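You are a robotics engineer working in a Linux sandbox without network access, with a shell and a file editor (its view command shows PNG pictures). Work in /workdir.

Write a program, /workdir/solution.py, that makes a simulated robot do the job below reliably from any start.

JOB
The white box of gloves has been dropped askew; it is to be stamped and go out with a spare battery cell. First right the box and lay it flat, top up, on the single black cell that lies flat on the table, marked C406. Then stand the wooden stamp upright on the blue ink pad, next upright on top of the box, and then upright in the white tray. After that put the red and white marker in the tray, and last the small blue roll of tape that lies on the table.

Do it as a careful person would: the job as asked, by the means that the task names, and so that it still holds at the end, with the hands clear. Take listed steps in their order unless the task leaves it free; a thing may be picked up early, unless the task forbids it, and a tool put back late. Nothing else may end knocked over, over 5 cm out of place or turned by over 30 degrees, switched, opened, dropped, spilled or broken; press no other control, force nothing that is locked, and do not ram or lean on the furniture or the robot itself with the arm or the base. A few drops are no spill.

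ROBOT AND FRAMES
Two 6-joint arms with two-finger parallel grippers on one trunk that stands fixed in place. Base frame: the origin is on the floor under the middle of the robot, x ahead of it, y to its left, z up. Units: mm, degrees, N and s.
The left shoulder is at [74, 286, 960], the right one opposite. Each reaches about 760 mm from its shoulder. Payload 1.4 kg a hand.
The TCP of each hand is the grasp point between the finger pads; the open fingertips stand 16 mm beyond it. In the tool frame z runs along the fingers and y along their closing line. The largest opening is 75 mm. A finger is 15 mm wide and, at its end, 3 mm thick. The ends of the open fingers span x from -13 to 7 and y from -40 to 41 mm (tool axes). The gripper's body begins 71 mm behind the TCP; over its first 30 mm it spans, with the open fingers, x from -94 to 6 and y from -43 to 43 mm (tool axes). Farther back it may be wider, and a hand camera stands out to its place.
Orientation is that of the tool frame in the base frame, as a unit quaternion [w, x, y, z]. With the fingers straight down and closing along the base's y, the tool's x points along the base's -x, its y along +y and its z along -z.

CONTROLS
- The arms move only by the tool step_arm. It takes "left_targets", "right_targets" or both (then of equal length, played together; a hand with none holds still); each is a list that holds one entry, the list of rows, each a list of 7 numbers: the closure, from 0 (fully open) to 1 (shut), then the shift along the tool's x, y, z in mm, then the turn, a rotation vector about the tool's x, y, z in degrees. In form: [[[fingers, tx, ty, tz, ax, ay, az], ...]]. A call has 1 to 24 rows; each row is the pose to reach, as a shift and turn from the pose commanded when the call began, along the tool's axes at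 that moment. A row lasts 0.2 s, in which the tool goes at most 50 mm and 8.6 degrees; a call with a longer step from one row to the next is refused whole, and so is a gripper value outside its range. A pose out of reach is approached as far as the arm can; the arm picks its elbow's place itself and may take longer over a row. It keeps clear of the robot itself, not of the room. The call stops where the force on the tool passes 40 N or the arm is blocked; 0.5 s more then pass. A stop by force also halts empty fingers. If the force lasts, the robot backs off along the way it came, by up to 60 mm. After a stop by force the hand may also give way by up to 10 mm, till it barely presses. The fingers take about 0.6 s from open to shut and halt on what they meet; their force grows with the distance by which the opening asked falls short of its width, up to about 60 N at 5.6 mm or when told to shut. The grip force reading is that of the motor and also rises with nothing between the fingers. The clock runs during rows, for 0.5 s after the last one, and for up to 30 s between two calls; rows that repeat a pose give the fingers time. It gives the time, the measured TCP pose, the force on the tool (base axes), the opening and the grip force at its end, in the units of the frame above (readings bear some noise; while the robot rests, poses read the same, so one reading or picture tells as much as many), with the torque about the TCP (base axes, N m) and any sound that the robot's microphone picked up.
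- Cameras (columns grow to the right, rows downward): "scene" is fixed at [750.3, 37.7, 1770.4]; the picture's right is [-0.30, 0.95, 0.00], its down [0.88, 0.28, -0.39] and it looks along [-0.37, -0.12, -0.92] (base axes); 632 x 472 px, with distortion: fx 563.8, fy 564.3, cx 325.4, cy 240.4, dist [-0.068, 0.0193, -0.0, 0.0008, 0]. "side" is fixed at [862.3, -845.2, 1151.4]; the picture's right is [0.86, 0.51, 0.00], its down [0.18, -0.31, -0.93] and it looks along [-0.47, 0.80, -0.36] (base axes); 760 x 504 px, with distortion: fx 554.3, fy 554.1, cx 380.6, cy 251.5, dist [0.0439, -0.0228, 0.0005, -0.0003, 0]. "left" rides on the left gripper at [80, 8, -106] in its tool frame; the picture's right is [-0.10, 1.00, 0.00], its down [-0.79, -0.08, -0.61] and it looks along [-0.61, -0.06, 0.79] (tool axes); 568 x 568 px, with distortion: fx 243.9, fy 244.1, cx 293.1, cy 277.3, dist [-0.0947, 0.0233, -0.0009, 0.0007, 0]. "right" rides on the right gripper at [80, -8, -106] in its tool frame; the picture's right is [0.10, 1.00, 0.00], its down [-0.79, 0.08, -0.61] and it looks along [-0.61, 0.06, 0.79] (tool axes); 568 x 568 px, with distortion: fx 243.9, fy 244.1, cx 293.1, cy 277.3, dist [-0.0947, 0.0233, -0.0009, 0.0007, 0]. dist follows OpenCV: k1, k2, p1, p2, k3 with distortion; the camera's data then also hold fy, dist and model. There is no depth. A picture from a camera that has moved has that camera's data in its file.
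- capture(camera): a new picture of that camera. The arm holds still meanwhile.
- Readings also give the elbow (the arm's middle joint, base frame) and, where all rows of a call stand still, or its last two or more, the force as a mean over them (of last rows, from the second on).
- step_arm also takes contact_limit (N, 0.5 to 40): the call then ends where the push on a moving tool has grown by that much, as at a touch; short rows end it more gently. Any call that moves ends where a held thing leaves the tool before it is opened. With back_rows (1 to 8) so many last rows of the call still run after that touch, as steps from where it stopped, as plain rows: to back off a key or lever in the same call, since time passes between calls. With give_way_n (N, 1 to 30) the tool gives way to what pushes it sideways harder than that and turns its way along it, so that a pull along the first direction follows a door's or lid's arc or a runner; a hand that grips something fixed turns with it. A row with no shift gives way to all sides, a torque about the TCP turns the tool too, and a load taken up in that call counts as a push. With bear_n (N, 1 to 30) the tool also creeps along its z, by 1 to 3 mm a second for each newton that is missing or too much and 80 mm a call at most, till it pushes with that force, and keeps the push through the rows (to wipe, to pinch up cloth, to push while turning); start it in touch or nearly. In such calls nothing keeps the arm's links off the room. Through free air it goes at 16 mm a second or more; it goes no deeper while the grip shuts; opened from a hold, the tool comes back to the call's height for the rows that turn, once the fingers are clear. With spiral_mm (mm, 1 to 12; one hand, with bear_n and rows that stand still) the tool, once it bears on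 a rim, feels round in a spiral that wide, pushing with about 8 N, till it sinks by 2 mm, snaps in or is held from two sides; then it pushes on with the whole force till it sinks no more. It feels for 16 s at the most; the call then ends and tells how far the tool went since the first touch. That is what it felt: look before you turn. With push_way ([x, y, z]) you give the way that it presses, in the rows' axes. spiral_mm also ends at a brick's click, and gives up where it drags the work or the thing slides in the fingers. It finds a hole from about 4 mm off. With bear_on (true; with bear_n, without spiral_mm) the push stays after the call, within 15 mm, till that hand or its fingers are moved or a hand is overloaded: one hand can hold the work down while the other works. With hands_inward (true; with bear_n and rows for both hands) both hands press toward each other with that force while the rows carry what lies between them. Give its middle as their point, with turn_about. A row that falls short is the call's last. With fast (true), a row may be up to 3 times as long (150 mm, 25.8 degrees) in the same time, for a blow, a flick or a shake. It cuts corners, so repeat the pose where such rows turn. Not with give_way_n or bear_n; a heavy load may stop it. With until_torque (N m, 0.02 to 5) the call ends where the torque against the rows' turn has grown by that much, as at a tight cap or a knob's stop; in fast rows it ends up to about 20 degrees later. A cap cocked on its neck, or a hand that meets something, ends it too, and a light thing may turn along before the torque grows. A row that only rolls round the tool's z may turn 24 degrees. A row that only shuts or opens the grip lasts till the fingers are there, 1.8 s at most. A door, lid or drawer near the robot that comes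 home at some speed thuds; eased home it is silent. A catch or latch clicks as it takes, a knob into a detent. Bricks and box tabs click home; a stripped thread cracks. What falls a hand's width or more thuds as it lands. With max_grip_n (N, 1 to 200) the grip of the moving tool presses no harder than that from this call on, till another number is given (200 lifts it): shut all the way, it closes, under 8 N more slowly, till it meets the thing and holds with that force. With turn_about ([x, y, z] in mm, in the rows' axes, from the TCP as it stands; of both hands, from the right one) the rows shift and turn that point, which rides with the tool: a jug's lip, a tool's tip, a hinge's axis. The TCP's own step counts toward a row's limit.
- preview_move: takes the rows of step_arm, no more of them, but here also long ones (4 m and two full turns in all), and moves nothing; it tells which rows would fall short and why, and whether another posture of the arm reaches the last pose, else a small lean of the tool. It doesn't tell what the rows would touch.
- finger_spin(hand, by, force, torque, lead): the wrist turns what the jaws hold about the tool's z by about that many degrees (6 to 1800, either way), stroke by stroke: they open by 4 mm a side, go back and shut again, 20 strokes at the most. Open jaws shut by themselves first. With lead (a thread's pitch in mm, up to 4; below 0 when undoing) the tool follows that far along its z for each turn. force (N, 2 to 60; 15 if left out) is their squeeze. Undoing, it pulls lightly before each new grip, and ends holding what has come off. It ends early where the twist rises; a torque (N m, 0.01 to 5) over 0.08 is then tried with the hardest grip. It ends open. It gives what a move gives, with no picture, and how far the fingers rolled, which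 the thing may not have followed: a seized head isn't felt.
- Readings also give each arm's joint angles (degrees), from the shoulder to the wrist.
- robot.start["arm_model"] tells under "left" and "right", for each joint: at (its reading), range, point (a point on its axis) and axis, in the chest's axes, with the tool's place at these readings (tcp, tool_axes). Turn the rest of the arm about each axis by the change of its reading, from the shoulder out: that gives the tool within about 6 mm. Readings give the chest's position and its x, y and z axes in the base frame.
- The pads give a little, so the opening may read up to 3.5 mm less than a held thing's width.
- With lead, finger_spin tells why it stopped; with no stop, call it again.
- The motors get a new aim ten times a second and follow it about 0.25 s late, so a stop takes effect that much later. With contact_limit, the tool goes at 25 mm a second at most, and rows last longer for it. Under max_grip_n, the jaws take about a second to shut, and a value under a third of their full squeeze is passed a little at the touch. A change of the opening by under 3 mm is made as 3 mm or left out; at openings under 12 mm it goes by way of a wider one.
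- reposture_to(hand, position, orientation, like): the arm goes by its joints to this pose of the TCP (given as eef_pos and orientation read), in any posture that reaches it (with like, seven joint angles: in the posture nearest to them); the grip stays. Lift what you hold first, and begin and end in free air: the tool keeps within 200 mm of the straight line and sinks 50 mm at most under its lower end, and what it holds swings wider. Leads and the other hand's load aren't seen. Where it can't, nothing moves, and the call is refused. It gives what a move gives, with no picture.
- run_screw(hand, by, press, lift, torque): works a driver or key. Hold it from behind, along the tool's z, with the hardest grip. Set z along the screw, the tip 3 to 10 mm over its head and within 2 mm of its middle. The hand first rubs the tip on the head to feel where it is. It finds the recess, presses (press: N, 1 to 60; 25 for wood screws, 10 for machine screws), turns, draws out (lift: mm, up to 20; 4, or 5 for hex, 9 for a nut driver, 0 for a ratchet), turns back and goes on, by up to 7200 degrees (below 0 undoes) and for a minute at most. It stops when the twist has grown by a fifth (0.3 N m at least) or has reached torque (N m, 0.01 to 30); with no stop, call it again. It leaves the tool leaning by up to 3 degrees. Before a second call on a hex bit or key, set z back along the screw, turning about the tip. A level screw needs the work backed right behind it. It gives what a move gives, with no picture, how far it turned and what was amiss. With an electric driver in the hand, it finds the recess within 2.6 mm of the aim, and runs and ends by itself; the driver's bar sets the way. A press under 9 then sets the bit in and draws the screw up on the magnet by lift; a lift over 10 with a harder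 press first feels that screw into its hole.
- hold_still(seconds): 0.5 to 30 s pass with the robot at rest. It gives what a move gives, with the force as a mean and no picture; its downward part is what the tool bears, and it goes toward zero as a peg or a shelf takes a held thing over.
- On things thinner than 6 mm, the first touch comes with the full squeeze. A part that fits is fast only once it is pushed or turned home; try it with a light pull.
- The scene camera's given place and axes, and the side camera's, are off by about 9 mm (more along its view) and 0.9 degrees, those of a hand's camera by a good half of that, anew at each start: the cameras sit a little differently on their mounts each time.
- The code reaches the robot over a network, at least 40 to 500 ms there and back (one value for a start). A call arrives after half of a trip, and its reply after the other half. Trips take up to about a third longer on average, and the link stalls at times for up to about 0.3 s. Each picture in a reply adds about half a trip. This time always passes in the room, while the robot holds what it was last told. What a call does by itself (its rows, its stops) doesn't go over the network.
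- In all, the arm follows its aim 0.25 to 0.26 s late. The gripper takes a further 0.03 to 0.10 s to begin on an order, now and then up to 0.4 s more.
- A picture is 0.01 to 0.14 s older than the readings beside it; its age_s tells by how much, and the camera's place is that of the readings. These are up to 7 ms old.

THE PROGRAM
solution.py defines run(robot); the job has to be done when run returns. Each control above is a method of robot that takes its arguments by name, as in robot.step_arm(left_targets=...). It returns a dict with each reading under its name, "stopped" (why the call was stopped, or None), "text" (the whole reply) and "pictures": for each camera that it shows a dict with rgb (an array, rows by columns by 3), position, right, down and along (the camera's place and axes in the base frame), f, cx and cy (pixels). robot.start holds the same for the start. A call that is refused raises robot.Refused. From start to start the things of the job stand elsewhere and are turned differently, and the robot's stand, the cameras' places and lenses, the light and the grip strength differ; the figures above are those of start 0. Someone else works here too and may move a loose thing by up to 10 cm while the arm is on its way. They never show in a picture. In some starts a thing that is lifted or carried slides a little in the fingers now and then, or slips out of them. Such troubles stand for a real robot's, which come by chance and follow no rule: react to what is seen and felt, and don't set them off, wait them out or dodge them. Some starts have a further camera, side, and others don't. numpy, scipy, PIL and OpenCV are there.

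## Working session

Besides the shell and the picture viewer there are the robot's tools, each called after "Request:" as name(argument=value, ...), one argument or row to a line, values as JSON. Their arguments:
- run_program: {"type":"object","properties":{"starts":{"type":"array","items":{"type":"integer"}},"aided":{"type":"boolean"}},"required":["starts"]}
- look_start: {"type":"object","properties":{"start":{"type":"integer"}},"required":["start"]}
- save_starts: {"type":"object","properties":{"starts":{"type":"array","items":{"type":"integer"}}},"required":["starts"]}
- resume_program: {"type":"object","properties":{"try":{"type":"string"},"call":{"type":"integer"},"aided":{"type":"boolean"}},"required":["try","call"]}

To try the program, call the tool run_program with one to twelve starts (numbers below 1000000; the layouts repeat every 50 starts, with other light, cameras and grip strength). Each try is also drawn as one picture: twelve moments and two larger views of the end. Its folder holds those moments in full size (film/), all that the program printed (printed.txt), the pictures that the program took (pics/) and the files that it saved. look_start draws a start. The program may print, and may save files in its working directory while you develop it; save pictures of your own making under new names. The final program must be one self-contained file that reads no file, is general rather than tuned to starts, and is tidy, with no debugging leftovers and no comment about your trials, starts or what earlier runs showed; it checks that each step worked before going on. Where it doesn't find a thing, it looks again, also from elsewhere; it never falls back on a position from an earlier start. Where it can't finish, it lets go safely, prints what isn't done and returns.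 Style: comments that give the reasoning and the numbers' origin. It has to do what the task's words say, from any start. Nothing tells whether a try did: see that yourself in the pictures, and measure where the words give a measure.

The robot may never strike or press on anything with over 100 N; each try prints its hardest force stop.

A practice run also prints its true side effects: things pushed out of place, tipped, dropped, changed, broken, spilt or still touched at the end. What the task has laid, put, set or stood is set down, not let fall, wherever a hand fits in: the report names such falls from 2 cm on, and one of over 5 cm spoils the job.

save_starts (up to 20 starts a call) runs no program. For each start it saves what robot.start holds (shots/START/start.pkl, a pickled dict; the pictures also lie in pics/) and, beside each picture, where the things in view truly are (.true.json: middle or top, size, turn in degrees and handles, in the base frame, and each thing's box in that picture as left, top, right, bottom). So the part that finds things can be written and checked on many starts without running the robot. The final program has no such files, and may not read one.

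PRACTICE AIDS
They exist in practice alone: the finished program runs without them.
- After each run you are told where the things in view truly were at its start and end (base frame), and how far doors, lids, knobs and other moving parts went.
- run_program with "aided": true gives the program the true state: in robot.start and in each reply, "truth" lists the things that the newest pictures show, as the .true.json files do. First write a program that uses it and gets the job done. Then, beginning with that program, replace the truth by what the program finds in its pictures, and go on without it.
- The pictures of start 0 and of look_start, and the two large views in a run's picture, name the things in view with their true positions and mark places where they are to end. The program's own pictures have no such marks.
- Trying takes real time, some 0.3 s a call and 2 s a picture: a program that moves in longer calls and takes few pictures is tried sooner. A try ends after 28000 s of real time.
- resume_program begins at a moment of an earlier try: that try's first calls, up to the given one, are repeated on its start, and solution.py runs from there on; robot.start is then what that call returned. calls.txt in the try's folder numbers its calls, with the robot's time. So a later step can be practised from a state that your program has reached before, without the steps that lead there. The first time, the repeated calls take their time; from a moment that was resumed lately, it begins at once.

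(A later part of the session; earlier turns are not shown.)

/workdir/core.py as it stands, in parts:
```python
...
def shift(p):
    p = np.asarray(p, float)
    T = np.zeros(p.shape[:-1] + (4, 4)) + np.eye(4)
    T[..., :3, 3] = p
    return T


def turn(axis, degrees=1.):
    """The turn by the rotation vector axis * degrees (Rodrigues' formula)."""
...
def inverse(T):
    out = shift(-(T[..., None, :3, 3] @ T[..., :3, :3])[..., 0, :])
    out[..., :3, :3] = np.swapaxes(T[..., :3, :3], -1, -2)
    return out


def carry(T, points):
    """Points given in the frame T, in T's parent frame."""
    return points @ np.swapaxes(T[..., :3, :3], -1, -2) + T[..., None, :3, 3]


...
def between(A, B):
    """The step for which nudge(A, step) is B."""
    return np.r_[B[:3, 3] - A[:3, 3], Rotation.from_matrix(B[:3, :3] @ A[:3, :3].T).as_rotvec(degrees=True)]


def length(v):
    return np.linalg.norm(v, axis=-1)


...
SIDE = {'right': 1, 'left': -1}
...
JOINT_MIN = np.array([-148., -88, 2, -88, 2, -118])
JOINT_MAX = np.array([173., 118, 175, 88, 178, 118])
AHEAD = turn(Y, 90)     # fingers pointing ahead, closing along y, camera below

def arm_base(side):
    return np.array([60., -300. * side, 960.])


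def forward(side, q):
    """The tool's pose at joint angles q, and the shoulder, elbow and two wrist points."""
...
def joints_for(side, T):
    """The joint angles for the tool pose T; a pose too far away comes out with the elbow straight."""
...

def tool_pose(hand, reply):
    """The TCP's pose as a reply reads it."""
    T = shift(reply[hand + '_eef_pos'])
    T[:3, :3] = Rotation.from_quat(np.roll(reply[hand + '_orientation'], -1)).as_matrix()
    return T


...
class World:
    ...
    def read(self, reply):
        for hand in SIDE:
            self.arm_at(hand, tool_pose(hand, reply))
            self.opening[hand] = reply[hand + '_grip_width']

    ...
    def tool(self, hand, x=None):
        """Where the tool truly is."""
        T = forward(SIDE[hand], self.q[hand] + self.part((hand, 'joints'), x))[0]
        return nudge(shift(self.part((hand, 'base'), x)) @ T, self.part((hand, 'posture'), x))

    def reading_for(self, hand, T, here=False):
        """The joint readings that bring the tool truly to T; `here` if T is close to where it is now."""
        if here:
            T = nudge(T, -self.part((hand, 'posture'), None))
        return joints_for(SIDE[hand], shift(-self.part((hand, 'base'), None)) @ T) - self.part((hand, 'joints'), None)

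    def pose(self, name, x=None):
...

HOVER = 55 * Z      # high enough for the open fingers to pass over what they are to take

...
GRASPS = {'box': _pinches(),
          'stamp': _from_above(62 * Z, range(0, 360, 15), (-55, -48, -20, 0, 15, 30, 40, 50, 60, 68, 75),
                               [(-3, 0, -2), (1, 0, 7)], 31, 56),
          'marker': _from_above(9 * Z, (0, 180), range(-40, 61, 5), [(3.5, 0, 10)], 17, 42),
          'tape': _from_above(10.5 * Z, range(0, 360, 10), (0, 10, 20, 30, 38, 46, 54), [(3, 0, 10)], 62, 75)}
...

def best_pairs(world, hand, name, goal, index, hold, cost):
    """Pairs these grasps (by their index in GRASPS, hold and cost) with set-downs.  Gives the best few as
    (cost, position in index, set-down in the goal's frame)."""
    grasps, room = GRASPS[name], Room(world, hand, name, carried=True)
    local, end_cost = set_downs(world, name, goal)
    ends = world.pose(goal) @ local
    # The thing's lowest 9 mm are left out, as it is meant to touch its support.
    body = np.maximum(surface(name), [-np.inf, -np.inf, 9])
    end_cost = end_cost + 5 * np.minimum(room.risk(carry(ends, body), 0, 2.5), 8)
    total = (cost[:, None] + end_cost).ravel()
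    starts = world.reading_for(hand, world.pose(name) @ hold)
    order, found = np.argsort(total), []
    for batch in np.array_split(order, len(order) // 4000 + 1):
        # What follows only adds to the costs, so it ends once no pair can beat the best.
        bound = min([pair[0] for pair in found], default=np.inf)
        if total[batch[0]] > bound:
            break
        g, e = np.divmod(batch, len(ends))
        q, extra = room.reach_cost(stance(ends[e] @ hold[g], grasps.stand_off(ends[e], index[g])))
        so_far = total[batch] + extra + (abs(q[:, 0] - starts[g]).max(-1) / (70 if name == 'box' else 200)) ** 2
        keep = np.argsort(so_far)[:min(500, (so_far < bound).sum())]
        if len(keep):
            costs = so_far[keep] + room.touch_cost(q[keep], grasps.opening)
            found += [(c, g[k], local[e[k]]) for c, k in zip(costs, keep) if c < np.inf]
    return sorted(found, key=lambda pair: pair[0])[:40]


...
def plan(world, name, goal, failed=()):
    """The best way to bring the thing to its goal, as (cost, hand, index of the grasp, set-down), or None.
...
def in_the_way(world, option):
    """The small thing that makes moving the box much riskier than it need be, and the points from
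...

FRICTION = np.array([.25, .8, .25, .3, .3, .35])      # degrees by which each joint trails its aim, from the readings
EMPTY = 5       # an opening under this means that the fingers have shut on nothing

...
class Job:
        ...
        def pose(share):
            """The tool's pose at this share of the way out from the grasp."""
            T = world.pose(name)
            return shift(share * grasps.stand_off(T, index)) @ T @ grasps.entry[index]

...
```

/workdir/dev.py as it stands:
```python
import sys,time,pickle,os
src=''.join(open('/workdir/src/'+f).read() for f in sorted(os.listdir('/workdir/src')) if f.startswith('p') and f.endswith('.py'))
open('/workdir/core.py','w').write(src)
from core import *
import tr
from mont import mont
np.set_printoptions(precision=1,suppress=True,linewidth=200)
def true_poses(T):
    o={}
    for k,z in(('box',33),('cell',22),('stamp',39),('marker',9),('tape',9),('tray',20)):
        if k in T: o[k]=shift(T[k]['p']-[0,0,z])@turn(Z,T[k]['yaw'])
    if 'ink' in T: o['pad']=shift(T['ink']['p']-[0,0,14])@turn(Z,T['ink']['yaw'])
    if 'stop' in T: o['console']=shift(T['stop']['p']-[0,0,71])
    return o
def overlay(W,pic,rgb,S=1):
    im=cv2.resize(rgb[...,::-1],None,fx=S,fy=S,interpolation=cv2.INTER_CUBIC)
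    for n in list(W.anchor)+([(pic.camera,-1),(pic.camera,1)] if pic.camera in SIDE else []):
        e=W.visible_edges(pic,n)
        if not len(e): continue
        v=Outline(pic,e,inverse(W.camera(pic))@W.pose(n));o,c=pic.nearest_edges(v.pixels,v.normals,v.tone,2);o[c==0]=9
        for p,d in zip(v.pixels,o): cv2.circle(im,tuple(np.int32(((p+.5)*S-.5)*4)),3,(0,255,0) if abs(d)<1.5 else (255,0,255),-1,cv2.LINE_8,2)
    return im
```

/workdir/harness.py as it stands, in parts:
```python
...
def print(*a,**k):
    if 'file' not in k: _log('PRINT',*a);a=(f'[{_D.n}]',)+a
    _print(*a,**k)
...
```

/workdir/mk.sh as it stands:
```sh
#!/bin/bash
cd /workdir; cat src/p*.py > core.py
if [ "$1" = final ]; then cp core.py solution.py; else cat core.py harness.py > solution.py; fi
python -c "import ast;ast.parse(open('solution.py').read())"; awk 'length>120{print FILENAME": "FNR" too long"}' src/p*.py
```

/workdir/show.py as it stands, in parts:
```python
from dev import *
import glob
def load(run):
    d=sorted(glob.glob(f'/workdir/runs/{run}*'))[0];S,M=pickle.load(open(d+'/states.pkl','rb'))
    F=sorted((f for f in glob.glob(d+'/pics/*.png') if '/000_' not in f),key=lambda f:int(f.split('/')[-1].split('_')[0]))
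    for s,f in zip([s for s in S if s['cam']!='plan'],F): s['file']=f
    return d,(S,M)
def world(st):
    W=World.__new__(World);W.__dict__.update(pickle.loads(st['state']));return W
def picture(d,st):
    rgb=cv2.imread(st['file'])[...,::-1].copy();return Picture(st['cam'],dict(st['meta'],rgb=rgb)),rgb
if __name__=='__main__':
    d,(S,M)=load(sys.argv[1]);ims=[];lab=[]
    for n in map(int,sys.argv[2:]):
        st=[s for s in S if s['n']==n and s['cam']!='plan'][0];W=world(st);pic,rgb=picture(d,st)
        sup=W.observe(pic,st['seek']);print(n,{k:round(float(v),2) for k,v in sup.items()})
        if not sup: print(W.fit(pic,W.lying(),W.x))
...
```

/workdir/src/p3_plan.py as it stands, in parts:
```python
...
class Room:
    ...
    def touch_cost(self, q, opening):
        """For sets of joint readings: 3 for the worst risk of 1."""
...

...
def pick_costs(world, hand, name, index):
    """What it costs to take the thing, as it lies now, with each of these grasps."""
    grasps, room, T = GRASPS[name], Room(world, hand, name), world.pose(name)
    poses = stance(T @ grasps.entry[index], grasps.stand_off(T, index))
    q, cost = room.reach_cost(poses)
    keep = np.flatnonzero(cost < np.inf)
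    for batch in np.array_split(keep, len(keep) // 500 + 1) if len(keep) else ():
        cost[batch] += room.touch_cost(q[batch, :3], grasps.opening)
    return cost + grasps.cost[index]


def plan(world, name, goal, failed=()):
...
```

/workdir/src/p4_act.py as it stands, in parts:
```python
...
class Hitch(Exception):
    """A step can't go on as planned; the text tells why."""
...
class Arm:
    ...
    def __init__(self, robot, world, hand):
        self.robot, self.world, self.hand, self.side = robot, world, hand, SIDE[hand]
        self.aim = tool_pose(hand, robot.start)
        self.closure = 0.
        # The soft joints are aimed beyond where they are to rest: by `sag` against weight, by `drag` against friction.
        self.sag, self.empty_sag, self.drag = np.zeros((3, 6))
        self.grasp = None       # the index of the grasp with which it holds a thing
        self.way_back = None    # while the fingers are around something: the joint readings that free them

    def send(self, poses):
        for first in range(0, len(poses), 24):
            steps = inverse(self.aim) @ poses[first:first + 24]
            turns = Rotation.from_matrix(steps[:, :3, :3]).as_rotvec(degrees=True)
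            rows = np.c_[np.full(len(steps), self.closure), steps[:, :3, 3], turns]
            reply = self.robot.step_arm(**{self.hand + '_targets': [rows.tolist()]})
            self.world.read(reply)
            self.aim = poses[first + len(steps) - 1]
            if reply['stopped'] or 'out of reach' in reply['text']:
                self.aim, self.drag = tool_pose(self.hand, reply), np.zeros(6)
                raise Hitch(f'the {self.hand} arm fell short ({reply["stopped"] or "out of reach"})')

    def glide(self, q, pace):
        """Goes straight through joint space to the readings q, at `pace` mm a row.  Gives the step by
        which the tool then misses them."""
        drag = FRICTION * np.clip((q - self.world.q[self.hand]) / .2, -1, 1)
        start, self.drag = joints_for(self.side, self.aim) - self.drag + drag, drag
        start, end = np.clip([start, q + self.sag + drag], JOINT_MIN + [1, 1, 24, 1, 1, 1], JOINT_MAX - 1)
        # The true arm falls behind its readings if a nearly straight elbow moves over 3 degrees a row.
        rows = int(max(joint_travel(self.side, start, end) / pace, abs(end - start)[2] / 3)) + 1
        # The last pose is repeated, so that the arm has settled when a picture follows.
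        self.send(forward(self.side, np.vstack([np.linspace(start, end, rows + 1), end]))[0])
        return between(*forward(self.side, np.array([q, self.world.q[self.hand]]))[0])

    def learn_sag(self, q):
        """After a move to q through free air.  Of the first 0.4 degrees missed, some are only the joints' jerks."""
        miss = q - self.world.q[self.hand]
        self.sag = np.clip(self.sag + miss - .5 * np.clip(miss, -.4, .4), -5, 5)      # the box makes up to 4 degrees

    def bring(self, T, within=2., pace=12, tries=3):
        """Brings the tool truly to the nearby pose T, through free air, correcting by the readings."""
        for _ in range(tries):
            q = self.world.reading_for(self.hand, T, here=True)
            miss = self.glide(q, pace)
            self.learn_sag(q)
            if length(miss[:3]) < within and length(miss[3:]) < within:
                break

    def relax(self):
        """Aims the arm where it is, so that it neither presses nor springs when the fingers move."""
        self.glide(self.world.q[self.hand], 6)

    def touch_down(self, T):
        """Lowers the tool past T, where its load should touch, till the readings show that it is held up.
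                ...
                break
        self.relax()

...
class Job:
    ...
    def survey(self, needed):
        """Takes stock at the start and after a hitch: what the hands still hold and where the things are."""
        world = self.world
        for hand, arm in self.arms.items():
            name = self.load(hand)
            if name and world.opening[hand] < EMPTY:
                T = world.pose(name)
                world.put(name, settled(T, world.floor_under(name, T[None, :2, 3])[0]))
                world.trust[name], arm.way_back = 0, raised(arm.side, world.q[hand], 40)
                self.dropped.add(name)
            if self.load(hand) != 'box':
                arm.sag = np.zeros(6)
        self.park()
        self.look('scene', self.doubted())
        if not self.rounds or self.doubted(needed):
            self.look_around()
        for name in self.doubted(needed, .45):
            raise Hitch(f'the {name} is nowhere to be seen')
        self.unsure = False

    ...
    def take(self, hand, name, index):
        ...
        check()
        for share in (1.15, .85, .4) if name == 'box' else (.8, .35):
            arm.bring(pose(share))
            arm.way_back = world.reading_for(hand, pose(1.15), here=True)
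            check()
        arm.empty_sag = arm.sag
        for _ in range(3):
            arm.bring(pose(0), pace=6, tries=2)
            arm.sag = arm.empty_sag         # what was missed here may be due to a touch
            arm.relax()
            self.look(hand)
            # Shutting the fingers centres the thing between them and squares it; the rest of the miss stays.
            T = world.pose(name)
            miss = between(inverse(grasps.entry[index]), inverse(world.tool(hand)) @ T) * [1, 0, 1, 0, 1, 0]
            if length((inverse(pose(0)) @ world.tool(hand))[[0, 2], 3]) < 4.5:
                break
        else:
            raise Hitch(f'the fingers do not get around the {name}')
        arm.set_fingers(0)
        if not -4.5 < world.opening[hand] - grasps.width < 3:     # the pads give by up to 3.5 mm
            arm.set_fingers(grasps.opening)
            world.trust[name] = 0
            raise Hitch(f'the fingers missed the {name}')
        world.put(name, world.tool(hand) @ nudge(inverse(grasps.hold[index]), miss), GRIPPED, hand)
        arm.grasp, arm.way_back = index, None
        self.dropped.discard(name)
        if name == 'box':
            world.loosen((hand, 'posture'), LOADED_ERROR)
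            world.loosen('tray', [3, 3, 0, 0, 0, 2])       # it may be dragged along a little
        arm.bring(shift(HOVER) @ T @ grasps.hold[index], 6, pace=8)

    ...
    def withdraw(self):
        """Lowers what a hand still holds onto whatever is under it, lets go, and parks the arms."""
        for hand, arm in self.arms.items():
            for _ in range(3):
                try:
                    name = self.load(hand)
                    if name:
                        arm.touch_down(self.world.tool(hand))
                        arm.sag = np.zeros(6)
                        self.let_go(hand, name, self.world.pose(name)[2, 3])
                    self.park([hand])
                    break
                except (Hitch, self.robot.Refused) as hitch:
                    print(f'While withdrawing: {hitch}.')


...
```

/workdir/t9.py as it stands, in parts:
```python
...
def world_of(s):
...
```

```bash
cd /workdir; cat > t16.py <<'E'
from show import *
for d in sorted(glob.glob('runs/01[1-37]_start*')):
    S,M=pickle.load(open(d+'/states.pkl','rb'));out=[]
    for n,h,a0,q0,a1,q1,hold,f,w in M:
        if (n<77 or '017_start5' not in d):
            A,Q=forward(SIDE[h],np.array([a1,q1]))[0];b=between(A,Q)
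            if length(b[:3])>64 or length(b[3:])>12: print(d[5:],n,'%.1f %.1f'%(length(b[:3]),length(b[3:])),'err',q1-a1,'daim',a1-a0,'dq',q1-q0,f)
E
python t16.py
```

```text
012_start4 37 65.7 11.8 err [-0.2  2.7  1.7  7.2  0.5  0.2] daim [-0.1 -1.8 -1.1 -3.5 -0.8 -0.8] dq [-0.1 -1.8 -0.2 -2.  -0.3 -0.1] [-0.8, -1.1, -6.4]
012_start6 39 65.3 11.1 err [-0.   2.8  1.5  6.8  0.3  0.1] daim [-0.4 -1.9 -1.  -4.8 -1.1  0.3] dq [-0.3 -2.1  0.1 -2.5 -0.8  0.8] [2.9, 1.3, -7.1]
013_start24 41 60.2 12.6 err [-0.2  1.2  1.8  8.2 -0.7  2.4] daim [ 36.4   7.8 -35.    0.   43.9  -1.1] dq [ 36.4   7.4 -33.4   4.6  42.2   1.5] [-2.0, 3.7, -0.8]
013_start24 42 59.1 12.4 err [ 0.1  1.2  1.7  8.2 -0.   2.5] daim [-0.5  5.4 -2.  -0.  -0.   0. ] dq [-0.1  5.4 -2.1 -0.1  0.7  0. ] [-1.4, 1.4, -2.1]
013_start24 45 80.6 14.7 err [0.2 3.1 1.8 8.3 0.2 2.7] daim [-0.9 -3.5 -3.8  0.  -1.2 -8.1] dq [-0.9 -1.5 -3.3 -0.2 -1.3 -7.9] [0.4, -1.7, -7.3]
013_start24 46 80.4 14.6 err [ 0.1  3.   1.8  8.5 -0.5  2.3] daim [ 0.1 -0.3  0.1  0.   0.9 -0.3] dq [-0.1 -0.3  0.   0.1  0.3 -0.6] [0.8, -0.3, -7.3]
013_start24 47 78.0 13.6 err [ 0.1  3.   1.7  7.8 -0.2  2. ] daim [ 0.1  0.1 -0.1  6.5  0.1  0.6] dq [ 0.1  0.1 -0.1  5.9  0.4  0.2] [-1.5, 1.4, -5.1]
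013_start24 48 79.1 14.0 err [ 0.   3.   1.5  8.3 -0.2  2.2] daim [-0.1 -0.2  0.3  8.3 -0.6 -0.6] dq [-0.1 -0.2  0.   8.9 -0.6 -0.4] [0.7, -1.3, -6.8]
013_start24 50 69.1 13.7 err [-0.3  1.   2.4  9.7 -0.1  1.5] daim [ 1.6  6.5 -2.2 -5.9  6.   1.7] dq [ 1.2  4.4 -1.  -4.7  6.   1. ] [-2.5, 3.9, 0.3]
013_start24 51 66.0 13.2 err [-0.1  1.1  2.   9.3  0.2  1.9] daim [-0.2  0.5 -0.3 -0.9 -0.9 -0.4] dq [-0.1  0.6 -0.7 -1.3 -0.6  0.1] [-1.9, 2.3, -0.7]
013_start24 52 63.3 12.4 err [-0.2  1.5  1.3  8.5 -0.   2.1] daim [ 0.2 -0.3  0.6  0.6  0.5 -0.2] dq [ 0.1  0.1  0.  -0.1  0.2 -0.1] [-0.1, 0.9, -2.5]
013_start24 53 64.0 12.3 err [-0.1  1.7  1.2  8.4  0.3  2. ] daim [-0.1 -0.2  0.1  0.2 -0.3  0.1] dq [0. 0. 0. 0. 0. 0.] [0.3, -0.1, -2.4]
013_start24 55 66.3 13.2 err [-0.4  1.2  1.9  9.5 -0.4  1.6] daim [ 1.   5.5 -3.3 -5.2  1.6  1.6] dq [ 0.7  4.9 -2.4 -4.4  0.7  1.2] [-3.8, 4.0, 2.5]
013_start24 56 79.6 14.2 err [-0.1  3.   1.1  9.1 -0.   2.4] daim [-0.3 -1.8  0.8  0.3 -0.  -0.9] dq [-0.   0.   0.  -0.2  0.4 -0.2] [2.6, -2.4, -7.1]
013_start26 46 65.6 9.5 err [ 0.2  3.1  0.9  6.1 -0.   2.8] daim [-0.1 -2.1  1.   0.5 -0.7  0.1] dq [-0.1 -0.1  0.3 -0.1 -0.4  0.2] [2.0, -4.8, -8.7]
013_start26 47 65.8 9.3 err [ 0.2  3.1  0.9  5.8 -0.2  3. ] daim [ 0.1 -0.4  0.2  0.3  0.6 -0.2] dq [ 0.1 -0.4  0.3  0.1  0.5  0. ] [1.4, -1.6, -7.0]
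013_start5 58 64.8 9.4 err [ 0.1  2.8  1.2  6.3 -0.1  3.1] daim [ 0.1 -1.8  0.7  0.5  0.  -0.9] dq [ 0.1 -0.1 -0.1  0.2 -0.  -0.2] [1.4, -3.5, -7.7]
017_start24 85 70.6 10.1 err [-0.   3.4  0.7  5.8 -0.3  1.8] daim [ 0.3 -4.8  2.6  3.2  0.5  0.5] dq [ 0.1 -4.1  2.1  4.9 -0.2  0.4] [3.2, -4.6, -8.4]
017_start24 86 68.3 12.2 err [ 0.2  1.3  2.1  8.4 -0.3  2.9] daim [-0.6  3.8 -2.8 -4.2 -1.3 -1.5] dq [-0.4  1.6 -1.4 -1.7 -1.2 -0.4] [-4.1, 3.9, 0.0]
017_start24 88 67.6 12.5 err [ 0.   1.1  2.1  8.8 -0.5  3.1] daim [ 0.4  2.2 -1.7 -2.8  1.3 -0.5] dq [ 0.2  1.9 -1.7 -2.3  1.1 -0.2] [-2.2, 4.2, 0.1]
017_start24 89 71.2 12.5 err [0.2 1.6 1.9 8.6 0.1 3. ] daim [-0.3 -0.5  0.1 -0.  -0.7 -0.3] dq [-0.1 -0.  -0.1 -0.3 -0.2 -0.5] [-1.8, 3.2, -0.8]
017_start24 90 67.7 12.2 err [ 0.2  1.3  1.8  8.5 -0.1  2.8] daim [ 0.2  0.2  0.2 -0.   0.2  0.2] dq [ 0.1 -0.1  0.1 -0.  -0.   0. ] [-2.3, 4.2, 2.0]
017_start24 93 75.8 12.1 err [-0.   2.7  1.3  7.9 -0.4  1.9] daim [ 0.2 -1.6  0.6 -0.1  0.5  0.8] dq [ 0.1 -0.2  0.2  0.   0.1  0.1] [1.4, -1.0, -4.1]
017_start24 94 67.7 11.4 err [ 0.   2.   1.3  7.9 -0.3  1.9] daim [-0.1  0.7 -0.  -0.  -0.2  0.1] dq [-0.1  0.   0.  -0.  -0.1 -0. ] [-0.3, -1.0, -3.6]
017_start5 74 64.3 12.1 err [ 0.   1.2  2.1  7.2 -0.4  3.6] daim [ 0.3 10.9 -4.5 -7.1  0.6  0.6] dq [ 0.1 10.7 -4.2 -5.5  0.4  0.1] [-6.6, 8.0, 1.8]
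```

```bash
cd /workdir; cat > e7.py <<'E'
def run(robot):
    np.set_printoptions(precision=1,suppress=True,linewidth=200)
    aim=[np.array([53.9,74.8,67.9,-55.3,71.3,-93.5])]
    def go(tag,dq,n,rep=1,ease=None):
        Q=aim[0]+np.linspace(0,1,n+1)[1:,None]*np.array(dq);Q=np.vstack([Q]+[Q[-1]]*rep+([Q[-1]+ease] if ease else []));P=forward(-1,Q)[0];st=inverse(forward(-1,aim[0])[0])@P
        rows=np.c_[np.ones(len(st)),st[:,:3,3],Rotation.from_matrix(st[:,:3,:3]).as_rotvec(degrees=True)]
        r=robot.step_arm(left_targets=[rows.tolist()]);aim[0]=Q[-1];T=tool_pose('left',r);q=joints_for(-1,T)
        print(tag,'z %.1f'%T[2,3],'q',q,'err',q-aim[0],'%.1f'%length(T[:3,3]-P[-1,:3,3]),'F',r['left_ft_force'],'t',r['t'],r['stopped']);return r
    r=go('up',[0,-4,0,0,0,0],6)
    r=go('j4 slow, 4 still, ease',[0,0,0,-4,0,0],10,4,[0,.8,.25,.3,0,0])
    if not r['stopped']:
      r=go('more, 2 still, ease',[0,-3,-2,-2,0,0],8,2,[0,.8,.25,.3,0,0])
      for k in range(12):
        r=go('creep',[0,-.12,-.05,-.05,0,0],1,2)
        if r['stopped']: break
E
cat core.py e7.py > solution.py
```

```text
(no output)
```

Request:
resume_program(
  try="017_start5",
  call=76,
  aided=true,
)

```text
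start 5: the program ran to its end; ended at 177 s after 2 calls; force stops 0; side effects: gloves is still touched; picture: runs/021_start5/film.png
truly, at the start (base frame, mm): sealed box of gloves middle [499.0, -23.0, 793.0], turned -83.0 degrees; battery cell middle [570.0, -237.0, 742.0], turned -168.0 degrees; rubber stamp middle [337.0, -110.0, 759.0], turned 1.0 degrees; ink top [306.0, -314.0, 734.0], turned -116.0 degrees; marker pen middle [354.0, -38.0, 729.0], turned 19.0 degrees; white counting tray middle [520.0, -3.0, 740.0], turned -90.0 degrees; insulating tape middle [414.0, 165.0, 729.0], turned 37.0 degrees; ink pad middle [339.0, -330.0, 728.0], turned -116.0 degrees; red stop button middle [551.0, 318.0, 791.0], slid to 0.0 (shut 0.0, open 8.0)
truly, at the end (base frame, mm): sealed box of gloves middle [567.0, -233.0, 806.0], turned -128.0 degrees; battery cell middle [570.0, -237.0, 742.0], turned -168.0 degrees; rubber stamp middle [398.0, 298.0, 759.0], turned 105.0 degrees; ink top [306.0, -314.0, 734.0], turned -116.0 degrees; white counting tray top [520.0, -3.0, 723.0], turned -90.0 degrees; marker pen middle [354.0, -38.0, 729.0], turned 19.0 degrees; white counting tray middle [520.0, -3.0, 740.0], turned -90.0 degrees; insulating tape middle [414.0, 165.0, 729.0], turned 37.0 degrees; ink pad middle [339.0, -330.0, 728.0], turned -116.0 degrees; tall yellow clamp middle [861.0, -361.0, 919.0], slid to 0.0 (shut 0.0, open 20.0)
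truly, parts that move: red stop button slides from 0 (shut) to 8 (open) mm: 0 at the start, 0 to 0 on the way, 0 at the end; tall yellow clamp slides from 0 (shut) to 20 (open) mm: 0 at the start, 0 to 0 on the way, 0 at the end
up z 850.4 q [ 53.9  73.8  69.7 -48.5  71.1 -90. ] err [-0.   3.   1.8  6.8 -0.2  3.5] 83.2 F [2.5, -4.1, -10.2] t 172.4 None
j4 slow, 4 still, ease z 820.6 q [ 53.9  75.   70.1 -46.1  70.8 -86.8] err [ 0.   3.4  1.9 12.9 -0.5  6.7] 117.1 F [1.2, -2.6, -1.9] t 176.6 stopped in row 15 (left hand): the arm was blocked; the commanded pose is now the measured one
```

```bash
cd /workdir; sed -i 's/(\[Q\[-1\]+ease\] if ease/([Q[-1]+ease]*3 if ease/' e7.py; cat core.py e7.py > solution.py
```

```text
(no output)
```

Request:
resume_program(
  try="017_start5",
  call=76,
  aided=true,
)

```text
start 5: the program ran to its end; ended at 177 s after 2 calls; force stops 0; side effects: gloves is still touched; picture: runs/022_start5/film.png
truly, at the start (base frame, mm): sealed box of gloves middle [499.0, -23.0, 793.0], turned -83.0 degrees; battery cell middle [570.0, -237.0, 742.0], turned -168.0 degrees; rubber stamp middle [337.0, -110.0, 759.0], turned 1.0 degrees; ink top [306.0, -314.0, 734.0], turned -116.0 degrees; marker pen middle [354.0, -38.0, 729.0], turned 19.0 degrees; white counting tray middle [520.0, -3.0, 740.0], turned -90.0 degrees; insulating tape middle [414.0, 165.0, 729.0], turned 37.0 degrees; ink pad middle [339.0, -330.0, 728.0], turned -116.0 degrees; red stop button middle [551.0, 318.0, 791.0], slid to 0.0 (shut 0.0, open 8.0)
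truly, at the end (base frame, mm): sealed box of gloves middle [567.0, -233.0, 806.0], turned -128.0 degrees; battery cell middle [570.0, -237.0, 742.0], turned -168.0 degrees; rubber stamp middle [398.0, 298.0, 759.0], turned 105.0 degrees; ink top [306.0, -314.0, 734.0], turned -116.0 degrees; white counting tray top [520.0, -3.0, 723.0], turned -90.0 degrees; marker pen middle [354.0, -38.0, 729.0], turned 19.0 degrees; white counting tray middle [520.0, -3.0, 740.0], turned -90.0 degrees; insulating tape middle [414.0, 165.0, 729.0], turned 37.0 degrees; ink pad middle [339.0, -330.0, 728.0], turned -116.0 degrees; tall yellow clamp middle [861.0, -361.0, 919.0], slid to 0.0 (shut 0.0, open 20.0)
truly, parts that move: red stop button slides from 0 (shut) to 8 (open) mm: 0 at the start, 0 to 0 on the way, 0 at the end; tall yellow clamp slides from 0 (shut) to 20 (open) mm: 0 at the start, 0 to 0 on the way, 0 at the end
up z 850.4 q [ 53.9  73.8  69.7 -48.5  71.1 -90. ] err [-0.   3.   1.8  6.8 -0.2  3.5] 83.2 F [2.5, -4.1, -10.2] t 172.4 None
j4 slow, 4 still, ease z 820.6 q [ 53.9  75.   70.1 -46.1  70.8 -86.9] err [ 0.   3.4  2.  12.9 -0.5  6.6] 117.1 F [1.1, -2.6, -1.9] t 177.0 stopped in row 17 (left hand): the arm was blocked; the commanded pose is now the measured one
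```

```bash
cd /workdir; python - <<'E'
s=open('e7.py').read()
s=s[:s.index("    r=go('j4 slow")]+'''    r=go('still',np.zeros(6),1,2)
    for k in range(14):
        if r['stopped']: break
        r=go('creep',[0,0,0,-.4,0,0],1,2)
'''
open('e7.py','w').write(s)
E
cat core.py e7.py > solution.py
```

```text
(no output)
```

Request:
resume_program(
  try="017_start5",
  call=76,
  aided=true,
)

```text
start 5: the program ran to its end; ended at 174 s after 2 calls; force stops 0; side effects: gloves is still touched; picture: runs/023_start5/film.png
truly, at the start (base frame, mm): sealed box of gloves middle [499.0, -23.0, 793.0], turned -83.0 degrees; battery cell middle [570.0, -237.0, 742.0], turned -168.0 degrees; rubber stamp middle [337.0, -110.0, 759.0], turned 1.0 degrees; ink top [306.0, -314.0, 734.0], turned -116.0 degrees; marker pen middle [354.0, -38.0, 729.0], turned 19.0 degrees; white counting tray middle [520.0, -3.0, 740.0], turned -90.0 degrees; insulating tape middle [414.0, 165.0, 729.0], turned 37.0 degrees; ink pad middle [339.0, -330.0, 728.0], turned -116.0 degrees; red stop button middle [551.0, 318.0, 791.0], slid to 0.0 (shut 0.0, open 8.0)
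truly, at the end (base frame, mm): sealed box of gloves middle [566.0, -232.0, 805.0], turned -128.0 degrees; battery cell middle [570.0, -237.0, 742.0], turned -168.0 degrees; rubber stamp middle [398.0, 298.0, 759.0], turned 105.0 degrees; ink top [306.0, -314.0, 734.0], turned -116.0 degrees; white counting tray top [520.0, -3.0, 723.0], turned -90.0 degrees; marker pen middle [354.0, -38.0, 729.0], turned 19.0 degrees; white counting tray middle [520.0, -3.0, 740.0], turned -90.0 degrees; insulating tape middle [414.0, 165.0, 729.0], turned 37.0 degrees; ink pad middle [339.0, -330.0, 728.0], turned -116.0 degrees; tall yellow clamp middle [861.0, -361.0, 919.0], slid to 0.0 (shut 0.0, open 20.0)
truly, parts that move: red stop button slides from 0 (shut) to 8 (open) mm: 0 at the start, 0 to 0 on the way, 0 at the end; tall yellow clamp slides from 0 (shut) to 20 (open) mm: 0 at the start, 0 to 0 on the way, 0 at the end
up z 850.4 q [ 53.9  73.8  69.7 -48.5  71.1 -90. ] err [-0.   3.   1.8  6.8 -0.2  3.5] 83.2 F [2.5, -4.1, -10.2] t 172.4 None
still z 817.1 q [ 53.9  74.7  70.1 -44.1  70.8 -88. ] err [ 0.   3.9  2.2 11.2 -0.5  5.5] 117.0 F [0.8, -2.0, -1.4] t 174.2 stopped in row 3 (left hand): the arm was blocked; the commanded pose is now the measured one
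```

```bash
cd /workdir; cat > t15.py <<'E'
from show import *
rows=[];emp=[]
for d in sorted(glob.glob('runs/01[1-37]_start*')):
    S,M=pickle.load(open(d+'/states.pkl','rb'));out=[]
    St=[s for s in S if s['cam']!='plan'];last=None;base=[]
    for n,h,a0,q0,a1,q1,hold,f,w in M:
        if n>=77 and '017_start5' in d: break
        if hold.get('box')==h:
            A,Q=forward(SIDE[h],np.array([a1,q1]))[0];b=between(A,Q)
            st=[s for s in St if s['n']>n][0];W=world(st)
            if W.holder.get('box')==h and b[2]<-22 and st['truth'].get('box',[[0,0,0]])[0][2]>812:
                c=carry(W.pose('box'),np.array([[0,0,33.]]));c=carry(inverse(W.tool(h)),c)
                dq=np.eye(6)*.01;z=carry(forward(SIDE[h],q1+dq)[0],c)[:,0,2]-carry(Q,c)[0,2]
                rows.append(np.r_[-np.degrees(z/.01),q1-a1,np.where(abs(q1-q0)>.3,np.sign(q1-q0),0)])
        elif not any(hold.values()): emp.append(np.r_[q1-a1,np.where(abs(q1-q0)>.3,np.sign(q1-q0),0),forward(SIDE[h],q1)[0][2,3],length((forward(SIDE[h],q1)[0][:3,3]-arm_base(SIDE[h]))[:2])])
R=np.array(rows);E=np.array(emp);np.set_printoptions(precision=4);print(len(R))
for j in range(6):
    k=R[:,12+j]!=0
    A=np.c_[R[k,j],np.ones(k.sum()),R[k,12+j]];c=np.linalg.lstsq(A,R[k,6+j],rcond=None)[0];A2=A[:,[0,2]];c2=np.linalg.lstsq(A2,R[k,6+j],rcond=None)[0]
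    print(j,c,'%.2f'%(A@c-R[k,6+j]).std(),c2,'%.2f'%(A2@c2-R[k,6+j]).std())
    k=(E[:,6+j]!=0)&(E[:,12]>820);A=np.c_[E[k,13],np.ones(k.sum()),E[k,6+j]];c=np.linalg.lstsq(A,E[k,j],rcond=None)[0];print('   empty',c,'%.2f'%(A@c-E[k,j]).std())
E
python t15.py
```

```text
137
0 [ 0.     -0.0104 -0.1728] 0.10 [ 0.     -0.1661] 0.10
   empty [ 0.0001 -0.0405 -0.1509] 0.15
1 [ 0.0029  0.1192 -0.919 ] 0.27 [ 0.0031 -0.9261] 0.27
   empty [ 0.0004 -0.1851 -0.6717] 0.53
2 [ 0.0031  0.0268 -0.4655] 0.29 [ 0.0032 -0.4638] 0.29
   empty [ 0.0009 -0.1949 -0.3813] 0.85
3 [ 0.0228  0.287  -0.4844] 0.60 [ 0.0242 -0.4898] 0.60
   empty [-0.0009  0.305  -0.3409] 0.67
4 [ 0.02    0.0638 -0.287 ] 0.34 [ 0.0207 -0.2985] 0.34
   empty [ 0.0001 -0.0359 -0.2434] 0.26
5 [ 0.0248 -0.1253 -0.1998] 0.43 [ 0.0246 -0.2158] 0.43
   empty [ 0.0001 -0.0288 -0.2144] 0.31
```

```bash
cd /workdir; python - <<'E'
p='src/p1_geo.py';s=open(p).read()
s=s.replace('''def tool_pose(hand, reply):''','''def bending(side, q, hold):
    """The degrees by which the box's weight pulls the joints down; `hold` is the tool's pose in its frame."""
    boxes = forward(side, q[..., None, :] + np.eye(7, 6, -1))[0] @ inverse(hold)[..., None, :, :]
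    heights = (boxes @ [0, 0, 33, 1])[..., 2]
    return SOFTNESS * np.degrees(heights[..., :1] - heights[..., 1:])


def tool_pose(hand, reply):''')
s=s.replace('''AHEAD = turn(Y, 90) ''','''# How the joints' readings trail their aims: degrees for friction, and for each millimetre of the box's lever.
FRICTION = np.array([.25, .8, .25, .3, .3, .35])
SOFTNESS = np.array([0, .0031, .0032, .024, .021, .025])
AHEAD = turn(Y, 90) ''')
open(p,'w').write(s)
p='src/p4_act.py';s=open(p).read()
s=s.replace('''FRICTION = np.array([.25, .8, .25, .3, .3, .35])      # degrees by which each joint trails its aim, from the readings
''','')
open(p,'w').write(s)
p='src/p3_plan.py';s=open(p).read()
s=s.replace('''        so_far = total[batch] + extra + (abs(q[:, 0] - starts[g]).max(-1) / (70 if name == 'box' else 200)) ** 2
''','''        so_far = total[batch] + extra + (abs(q[:, 0] - starts[g]).max(-1) / (70 if name == 'box' else 200)) ** 2
        if name == 'box':
            so_far += np.exp((sinking(SIDE[hand], q[:, -1], hold[g]) - SINK_LIMIT) / 5)
''')
s=s.replace('''def best_pairs(''','''def sinking(side, q, hold):
    """How far the box's weight keeps the TCP from its aim."""
    return length((forward(side, q - bending(side, q, hold))[0] - forward(side, q)[0])[..., :3, 3])


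def best_pairs(''')
s=s.replace('''HOVER = 55 * Z ''','''SINK_LIMIT = 63     # friction adds up to 12 mm, and an arm that rests some 80 mm off its aim counts as blocked
HOVER = 55 * Z ''')
open(p,'w').write(s)
E
cat > t17.py <<'E'
from t9 import *
import core
for s in map(int,sys.argv[1:]):
    W=world_of(s);l=[]
    o=plan(W,'box','cell');b=in_the_way(W,o)
    if b: del W.anchor[b[0]];l.append('moved '+b[0])
    for lim in (200,63,55):
        core.SINK_LIMIT=lim;o=plan(W,'box','cell');c,h,k,e=o;G=GRASPS['box']
        q=[W.reading_for(h,shift(HOVER)@T@G.hold[k]) for T in (W.pose('box'),W.pose('cell')@e)]
        l.append(f'{h[0]} {c:.1f} sink '+' '.join('%.0f'%sinking(SIDE[h],x,G.hold[k]) for x in np.linspace(*q,3))+f' e{e[0,3]:.0f},{e[1,3]:.0f}')
    core.SINK_LIMIT=63
    print(s,' | '.join(l),flush=True)
E
export OMP_NUM_THREADS=1 OPENBLAS_NUM_THREADS=1; (python t17.py 5 24 34 4 6 > o1.txt 2>&1 &) ; sleep 2; python t17.py 26 7 14 2 35 > o2.txt 2>&1; sleep 15; cat o1.txt o2.txt
```

```text
5 moved stamp | l 12.3 sink 16 27 40 e18,-18 | l 12.4 sink 16 27 40 e18,-18 | l 12.4 sink 16 27 40 e18,-18
24 moved stamp | l 7.7 sink 18 46 71 e0,0 | l 10.4 sink 16 35 55 e-18,-18 | l 11.3 sink 16 35 55 e-18,-18
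34 moved stamp | l 4.7 sink 28 59 73 e0,0 | l 6.3 sink 24 37 50 e18,12 | l 6.6 sink 24 37 50 e18,12
4 r 5.4 sink 51 39 25 e0,-6 | r 5.4 sink 51 39 25 e0,-6 | r 5.4 sink 51 39 25 e0,-6
6 r 3.4 sink 56 46 35 e0,0 | r 3.4 sink 56 46 35 e0,0 | r 3.5 sink 56 46 35 e0,0
26 r 5.8 sink 53 38 24 e18,6 | r 5.8 sink 53 38 24 e18,6 | r 5.8 sink 53 38 24 e18,6
7 r 3.2 sink 50 45 39 e12,-6 | r 3.2 sink 50 45 39 e12,-6 | r 3.3 sink 50 45 39 e12,-6
14 moved stamp | r 3.8 sink 30 33 37 e6,0 | r 3.8 sink 30 33 37 e6,0 | r 3.8 sink 30 33 37 e6,0
2 moved stamp | r 3.3 sink 36 33 30 e0,0 | r 3.3 sink 36 33 30 e0,0 | r 3.3 sink 36 33 30 e0,0
35 moved stamp | r 3.2 sink 65 54 40 e0,0 | r 3.2 sink 65 54 40 e0,0 | r 3.2 sink 65 54 40 e0,0
```

```bash
cd /workdir; python - <<'E'
p='src/p3_plan.py';s=open(p).read()
s=s.replace('''def sinking(side, q, hold):
    """How far the box's weight keeps the TCP from its aim."""
    return length((forward(side, q - bending(side, q, hold))[0] - forward(side, q)[0])[..., :3, 3])
''','''def strain_cost(side, q, hold):
    """The box's weight keeps the TCP under its aim.  Friction adds some 12 mm to that, and an arm that
    rests 80 mm off its aim counts as blocked."""
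    sunk = length((forward(side, q - bending(side, q, hold))[0] - forward(side, q)[0])[..., :3, 3])
    return np.exp((sunk - 60) / 4)
''')
s=s.replace('''SINK_LIMIT = 63     # friction adds up to 12 mm, and an arm that rests some 80 mm off its aim counts as blocked
''','')
s=s.replace('''            so_far += np.exp((sinking(SIDE[hand], q[:, -1], hold[g]) - SINK_LIMIT) / 5)
''','''            so_far += strain_cost(SIDE[hand], q[:, -1], hold[g])
''')
s=s.replace('''        cost[batch] += room.touch_cost(q[batch, :3], grasps.opening)
''','''        cost[batch] += room.touch_cost(q[batch, :3], grasps.opening)
        if name == 'box':
            cost[batch] += strain_cost(SIDE[hand], q[batch, -1], grasps.hold[index[batch]])
''')
open(p,'w').write(s)
p='src/p4_act.py';s=open(p).read()
s=s.replace('''        # The soft joints are aimed beyond where they are to rest: by `sag` against weight, by `drag` against friction.
        self.sag, self.empty_sag, self.drag = np.zeros((3, 6))
        self.grasp = None       # the index of the grasp with which it holds a thing
''','''        # The soft joints are aimed beyond where they are to rest: by `drag` against friction, by the bending
        # that the box makes while the arm is `bearing` it, and by `sag`, which is learnt from what is left.
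        self.sag, self.empty_sag, self.drag = np.zeros((3, 6))
        self.bearing = False
        self.grasp = None       # the index of the grasp with which it holds a thing
''')
s=s.replace('''                self.aim, self.drag = tool_pose(self.hand, reply), np.zeros(6)
                raise Hitch(f'the {self.hand} arm fell short ({reply["stopped"] or "out of reach"})')
''','''                self.aim_anew(reply)
                raise Hitch(f'the {self.hand} arm fell short ({reply["stopped"] or "out of reach"})')

    def braced(self, q):
        """The aim, as joint angles, that holds the arm at the readings q."""
        return q + self.sag - (bending(self.side, q, GRASPS['box'].hold[self.grasp]) if self.bearing else 0)

    def aim_anew(self, reply):
        """A stop makes the measured pose the commanded one.  Under the box the arm has sunk since, so
        there it takes a move to an absolute pose to know the aim again."""
        self.sag, self.drag = np.zeros((2, 6))
        self.aim = forward(self.side, self.braced(self.world.q[self.hand]))[0]
        if self.bearing:
            orientation = np.roll(Rotation.from_matrix(self.aim[:3, :3]).as_quat(), 1)
            self.world.read(self.robot.reposture_to(
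                hand=self.hand, position=self.aim[:3, 3].tolist(), orientation=orientation.tolist(),
                like=list(reply[self.hand + '_joint angles'])))
''')
s=s.replace("np.clip([start, q + self.sag + drag], JOINT_MIN","np.clip([start, self.braced(q) + drag], JOINT_MIN")
s=s.replace("np.clip(miss, -.4, .4), -5, 5)      # the box makes up to 4 degrees","np.clip(miss, -.4, .4), -2.5, 2.5)")
s=s.replace('''            if length(miss[:3]) < within and length(miss[3:]) < within:
                break

''','''            if length(miss[:3]) < within and length(miss[3:]) < within:
                break
        if length(miss[:3]) > 20:
            raise Hitch(f'something holds the {self.hand} arm back')

''')
s=s.replace('''            if self.load(hand) != 'box':
                arm.sag = np.zeros(6)
''','''            arm.bearing, arm.sag = self.load(hand) == 'box', np.zeros(6)
''')
s=s.replace('''        arm.grasp, arm.way_back = index, None
''','''        arm.grasp, arm.way_back, arm.bearing = index, None, name == 'box'
''')
s=s.replace('''            arm.sag = arm.empty_sag
            world.fade''','''            arm.bearing, arm.sag = False, arm.empty_sag
            world.fade''')
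s=s.replace('''                        arm.touch_down(self.world.tool(hand))
                        arm.sag = np.zeros(6)
''','''                        arm.bearing = False
                        arm.touch_down(self.world.tool(hand))
''')
open(p,'w').write(s)
E
./mk.sh; grep -n "" runs/017_start14/log.txt | awk -F'[][]' '$2>=112 && $2<=135' | cut -c1-220
```

```text
63:[112]  bring 1 miss [-2.3  0.4 -1. ] 0.3 z 838
64:[113] look right 0.7s box100 pad94 cel95 sta97  d 1.2 0.1 err sta4 tap4 cel4 held stamp (array([ 359., -329.,  814.]), -62.0, 1) est tilt 1 w 29.1
65:[114]  bring 1 miss [ 1.5 -0.9  1.4] 0.4 z 815
66:[115] look right 0.7s pad92 cel97 sta97  d 0.9 0.2 err sta5 tap4 cel4 held stamp (array([ 362., -330.,  792.]), -62.0, 1) est tilt 0 w 29.1
67:[116]  bring 1 miss [ 0.1 -0.  -0. ] 0.3 z 803
68:[119] look right 0.9s pad92 cel100 sta99  d 0.6 0.2 err sta4 tap4 cel4 held stamp (array([ 361., -328.,  773.]), -62.0, 1) est tilt 0 w 29.1
69:[122] look right 0.7s box100 pad90 sta100 mar45 cel92  d 1.4 0.5 err sta4 tap4 cel4
70:[122] PLAN stamp box 0.5s (1.0, 'right', 454, array([ 4. , -7. , 42.8]), array([0., 0.]), 0)
71:[127] look right 0.8s box98 pad93 sta73 mar73 tap55 cel96 tra51  d 0.7 0.6 err tap4 cel4
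72:[128]  bring 1 miss [ 1.3  0.1 -0.7] 0.5 z 836
73:[129] look right 2.8s box94 pad85 sta74 mar68 tap53 cel97 tra40 MOVED ['stamp'] d 1.7 0.1 err tap4 cel4
74:[131]  bring 2 miss [-0.2  0.1  0.8] 0.4 z 811
75:[132] look right 1.0s box96 pad86 sta76 mar67 tap45 cel97 tra34  d 1.7 0.3 err tap4 cel4
76:[133]  bring 1 miss [0.2 0.2 0.5] 0.3 z 792
77:[135] look right 1.9s box96 pad78 sta71 mar63 tap57 cel97 tra38  d 0.9 0.3 err tap4
```

```bash
cd /workdir; export OMP_NUM_THREADS=1; python show.py 017_start14 127 129 132 135
```

```text
127 {'box': 0.98, 'pad': 0.93, 'stamp': 0.73, 'marker': 0.73, 'tape': 0.55, 'cell': 0.96, 'tray': 0.51}
129 {'box': 0.94, 'pad': 0.85, 'stamp': 0.74, 'marker': 0.68, 'tape': 0.53, 'cell': 0.97, 'tray': 0.4}
132 {'box': 0.96, 'pad': 0.86, 'stamp': 0.76, 'marker': 0.67, 'tape': 0.45, 'cell': 0.97, 'tray': 0.34}
135 {'box': 0.96, 'pad': 0.78, 'stamp': 0.71, 'marker': 0.63, 'tape': 0.57, 'cell': 0.97, 'tray': 0.38}
```

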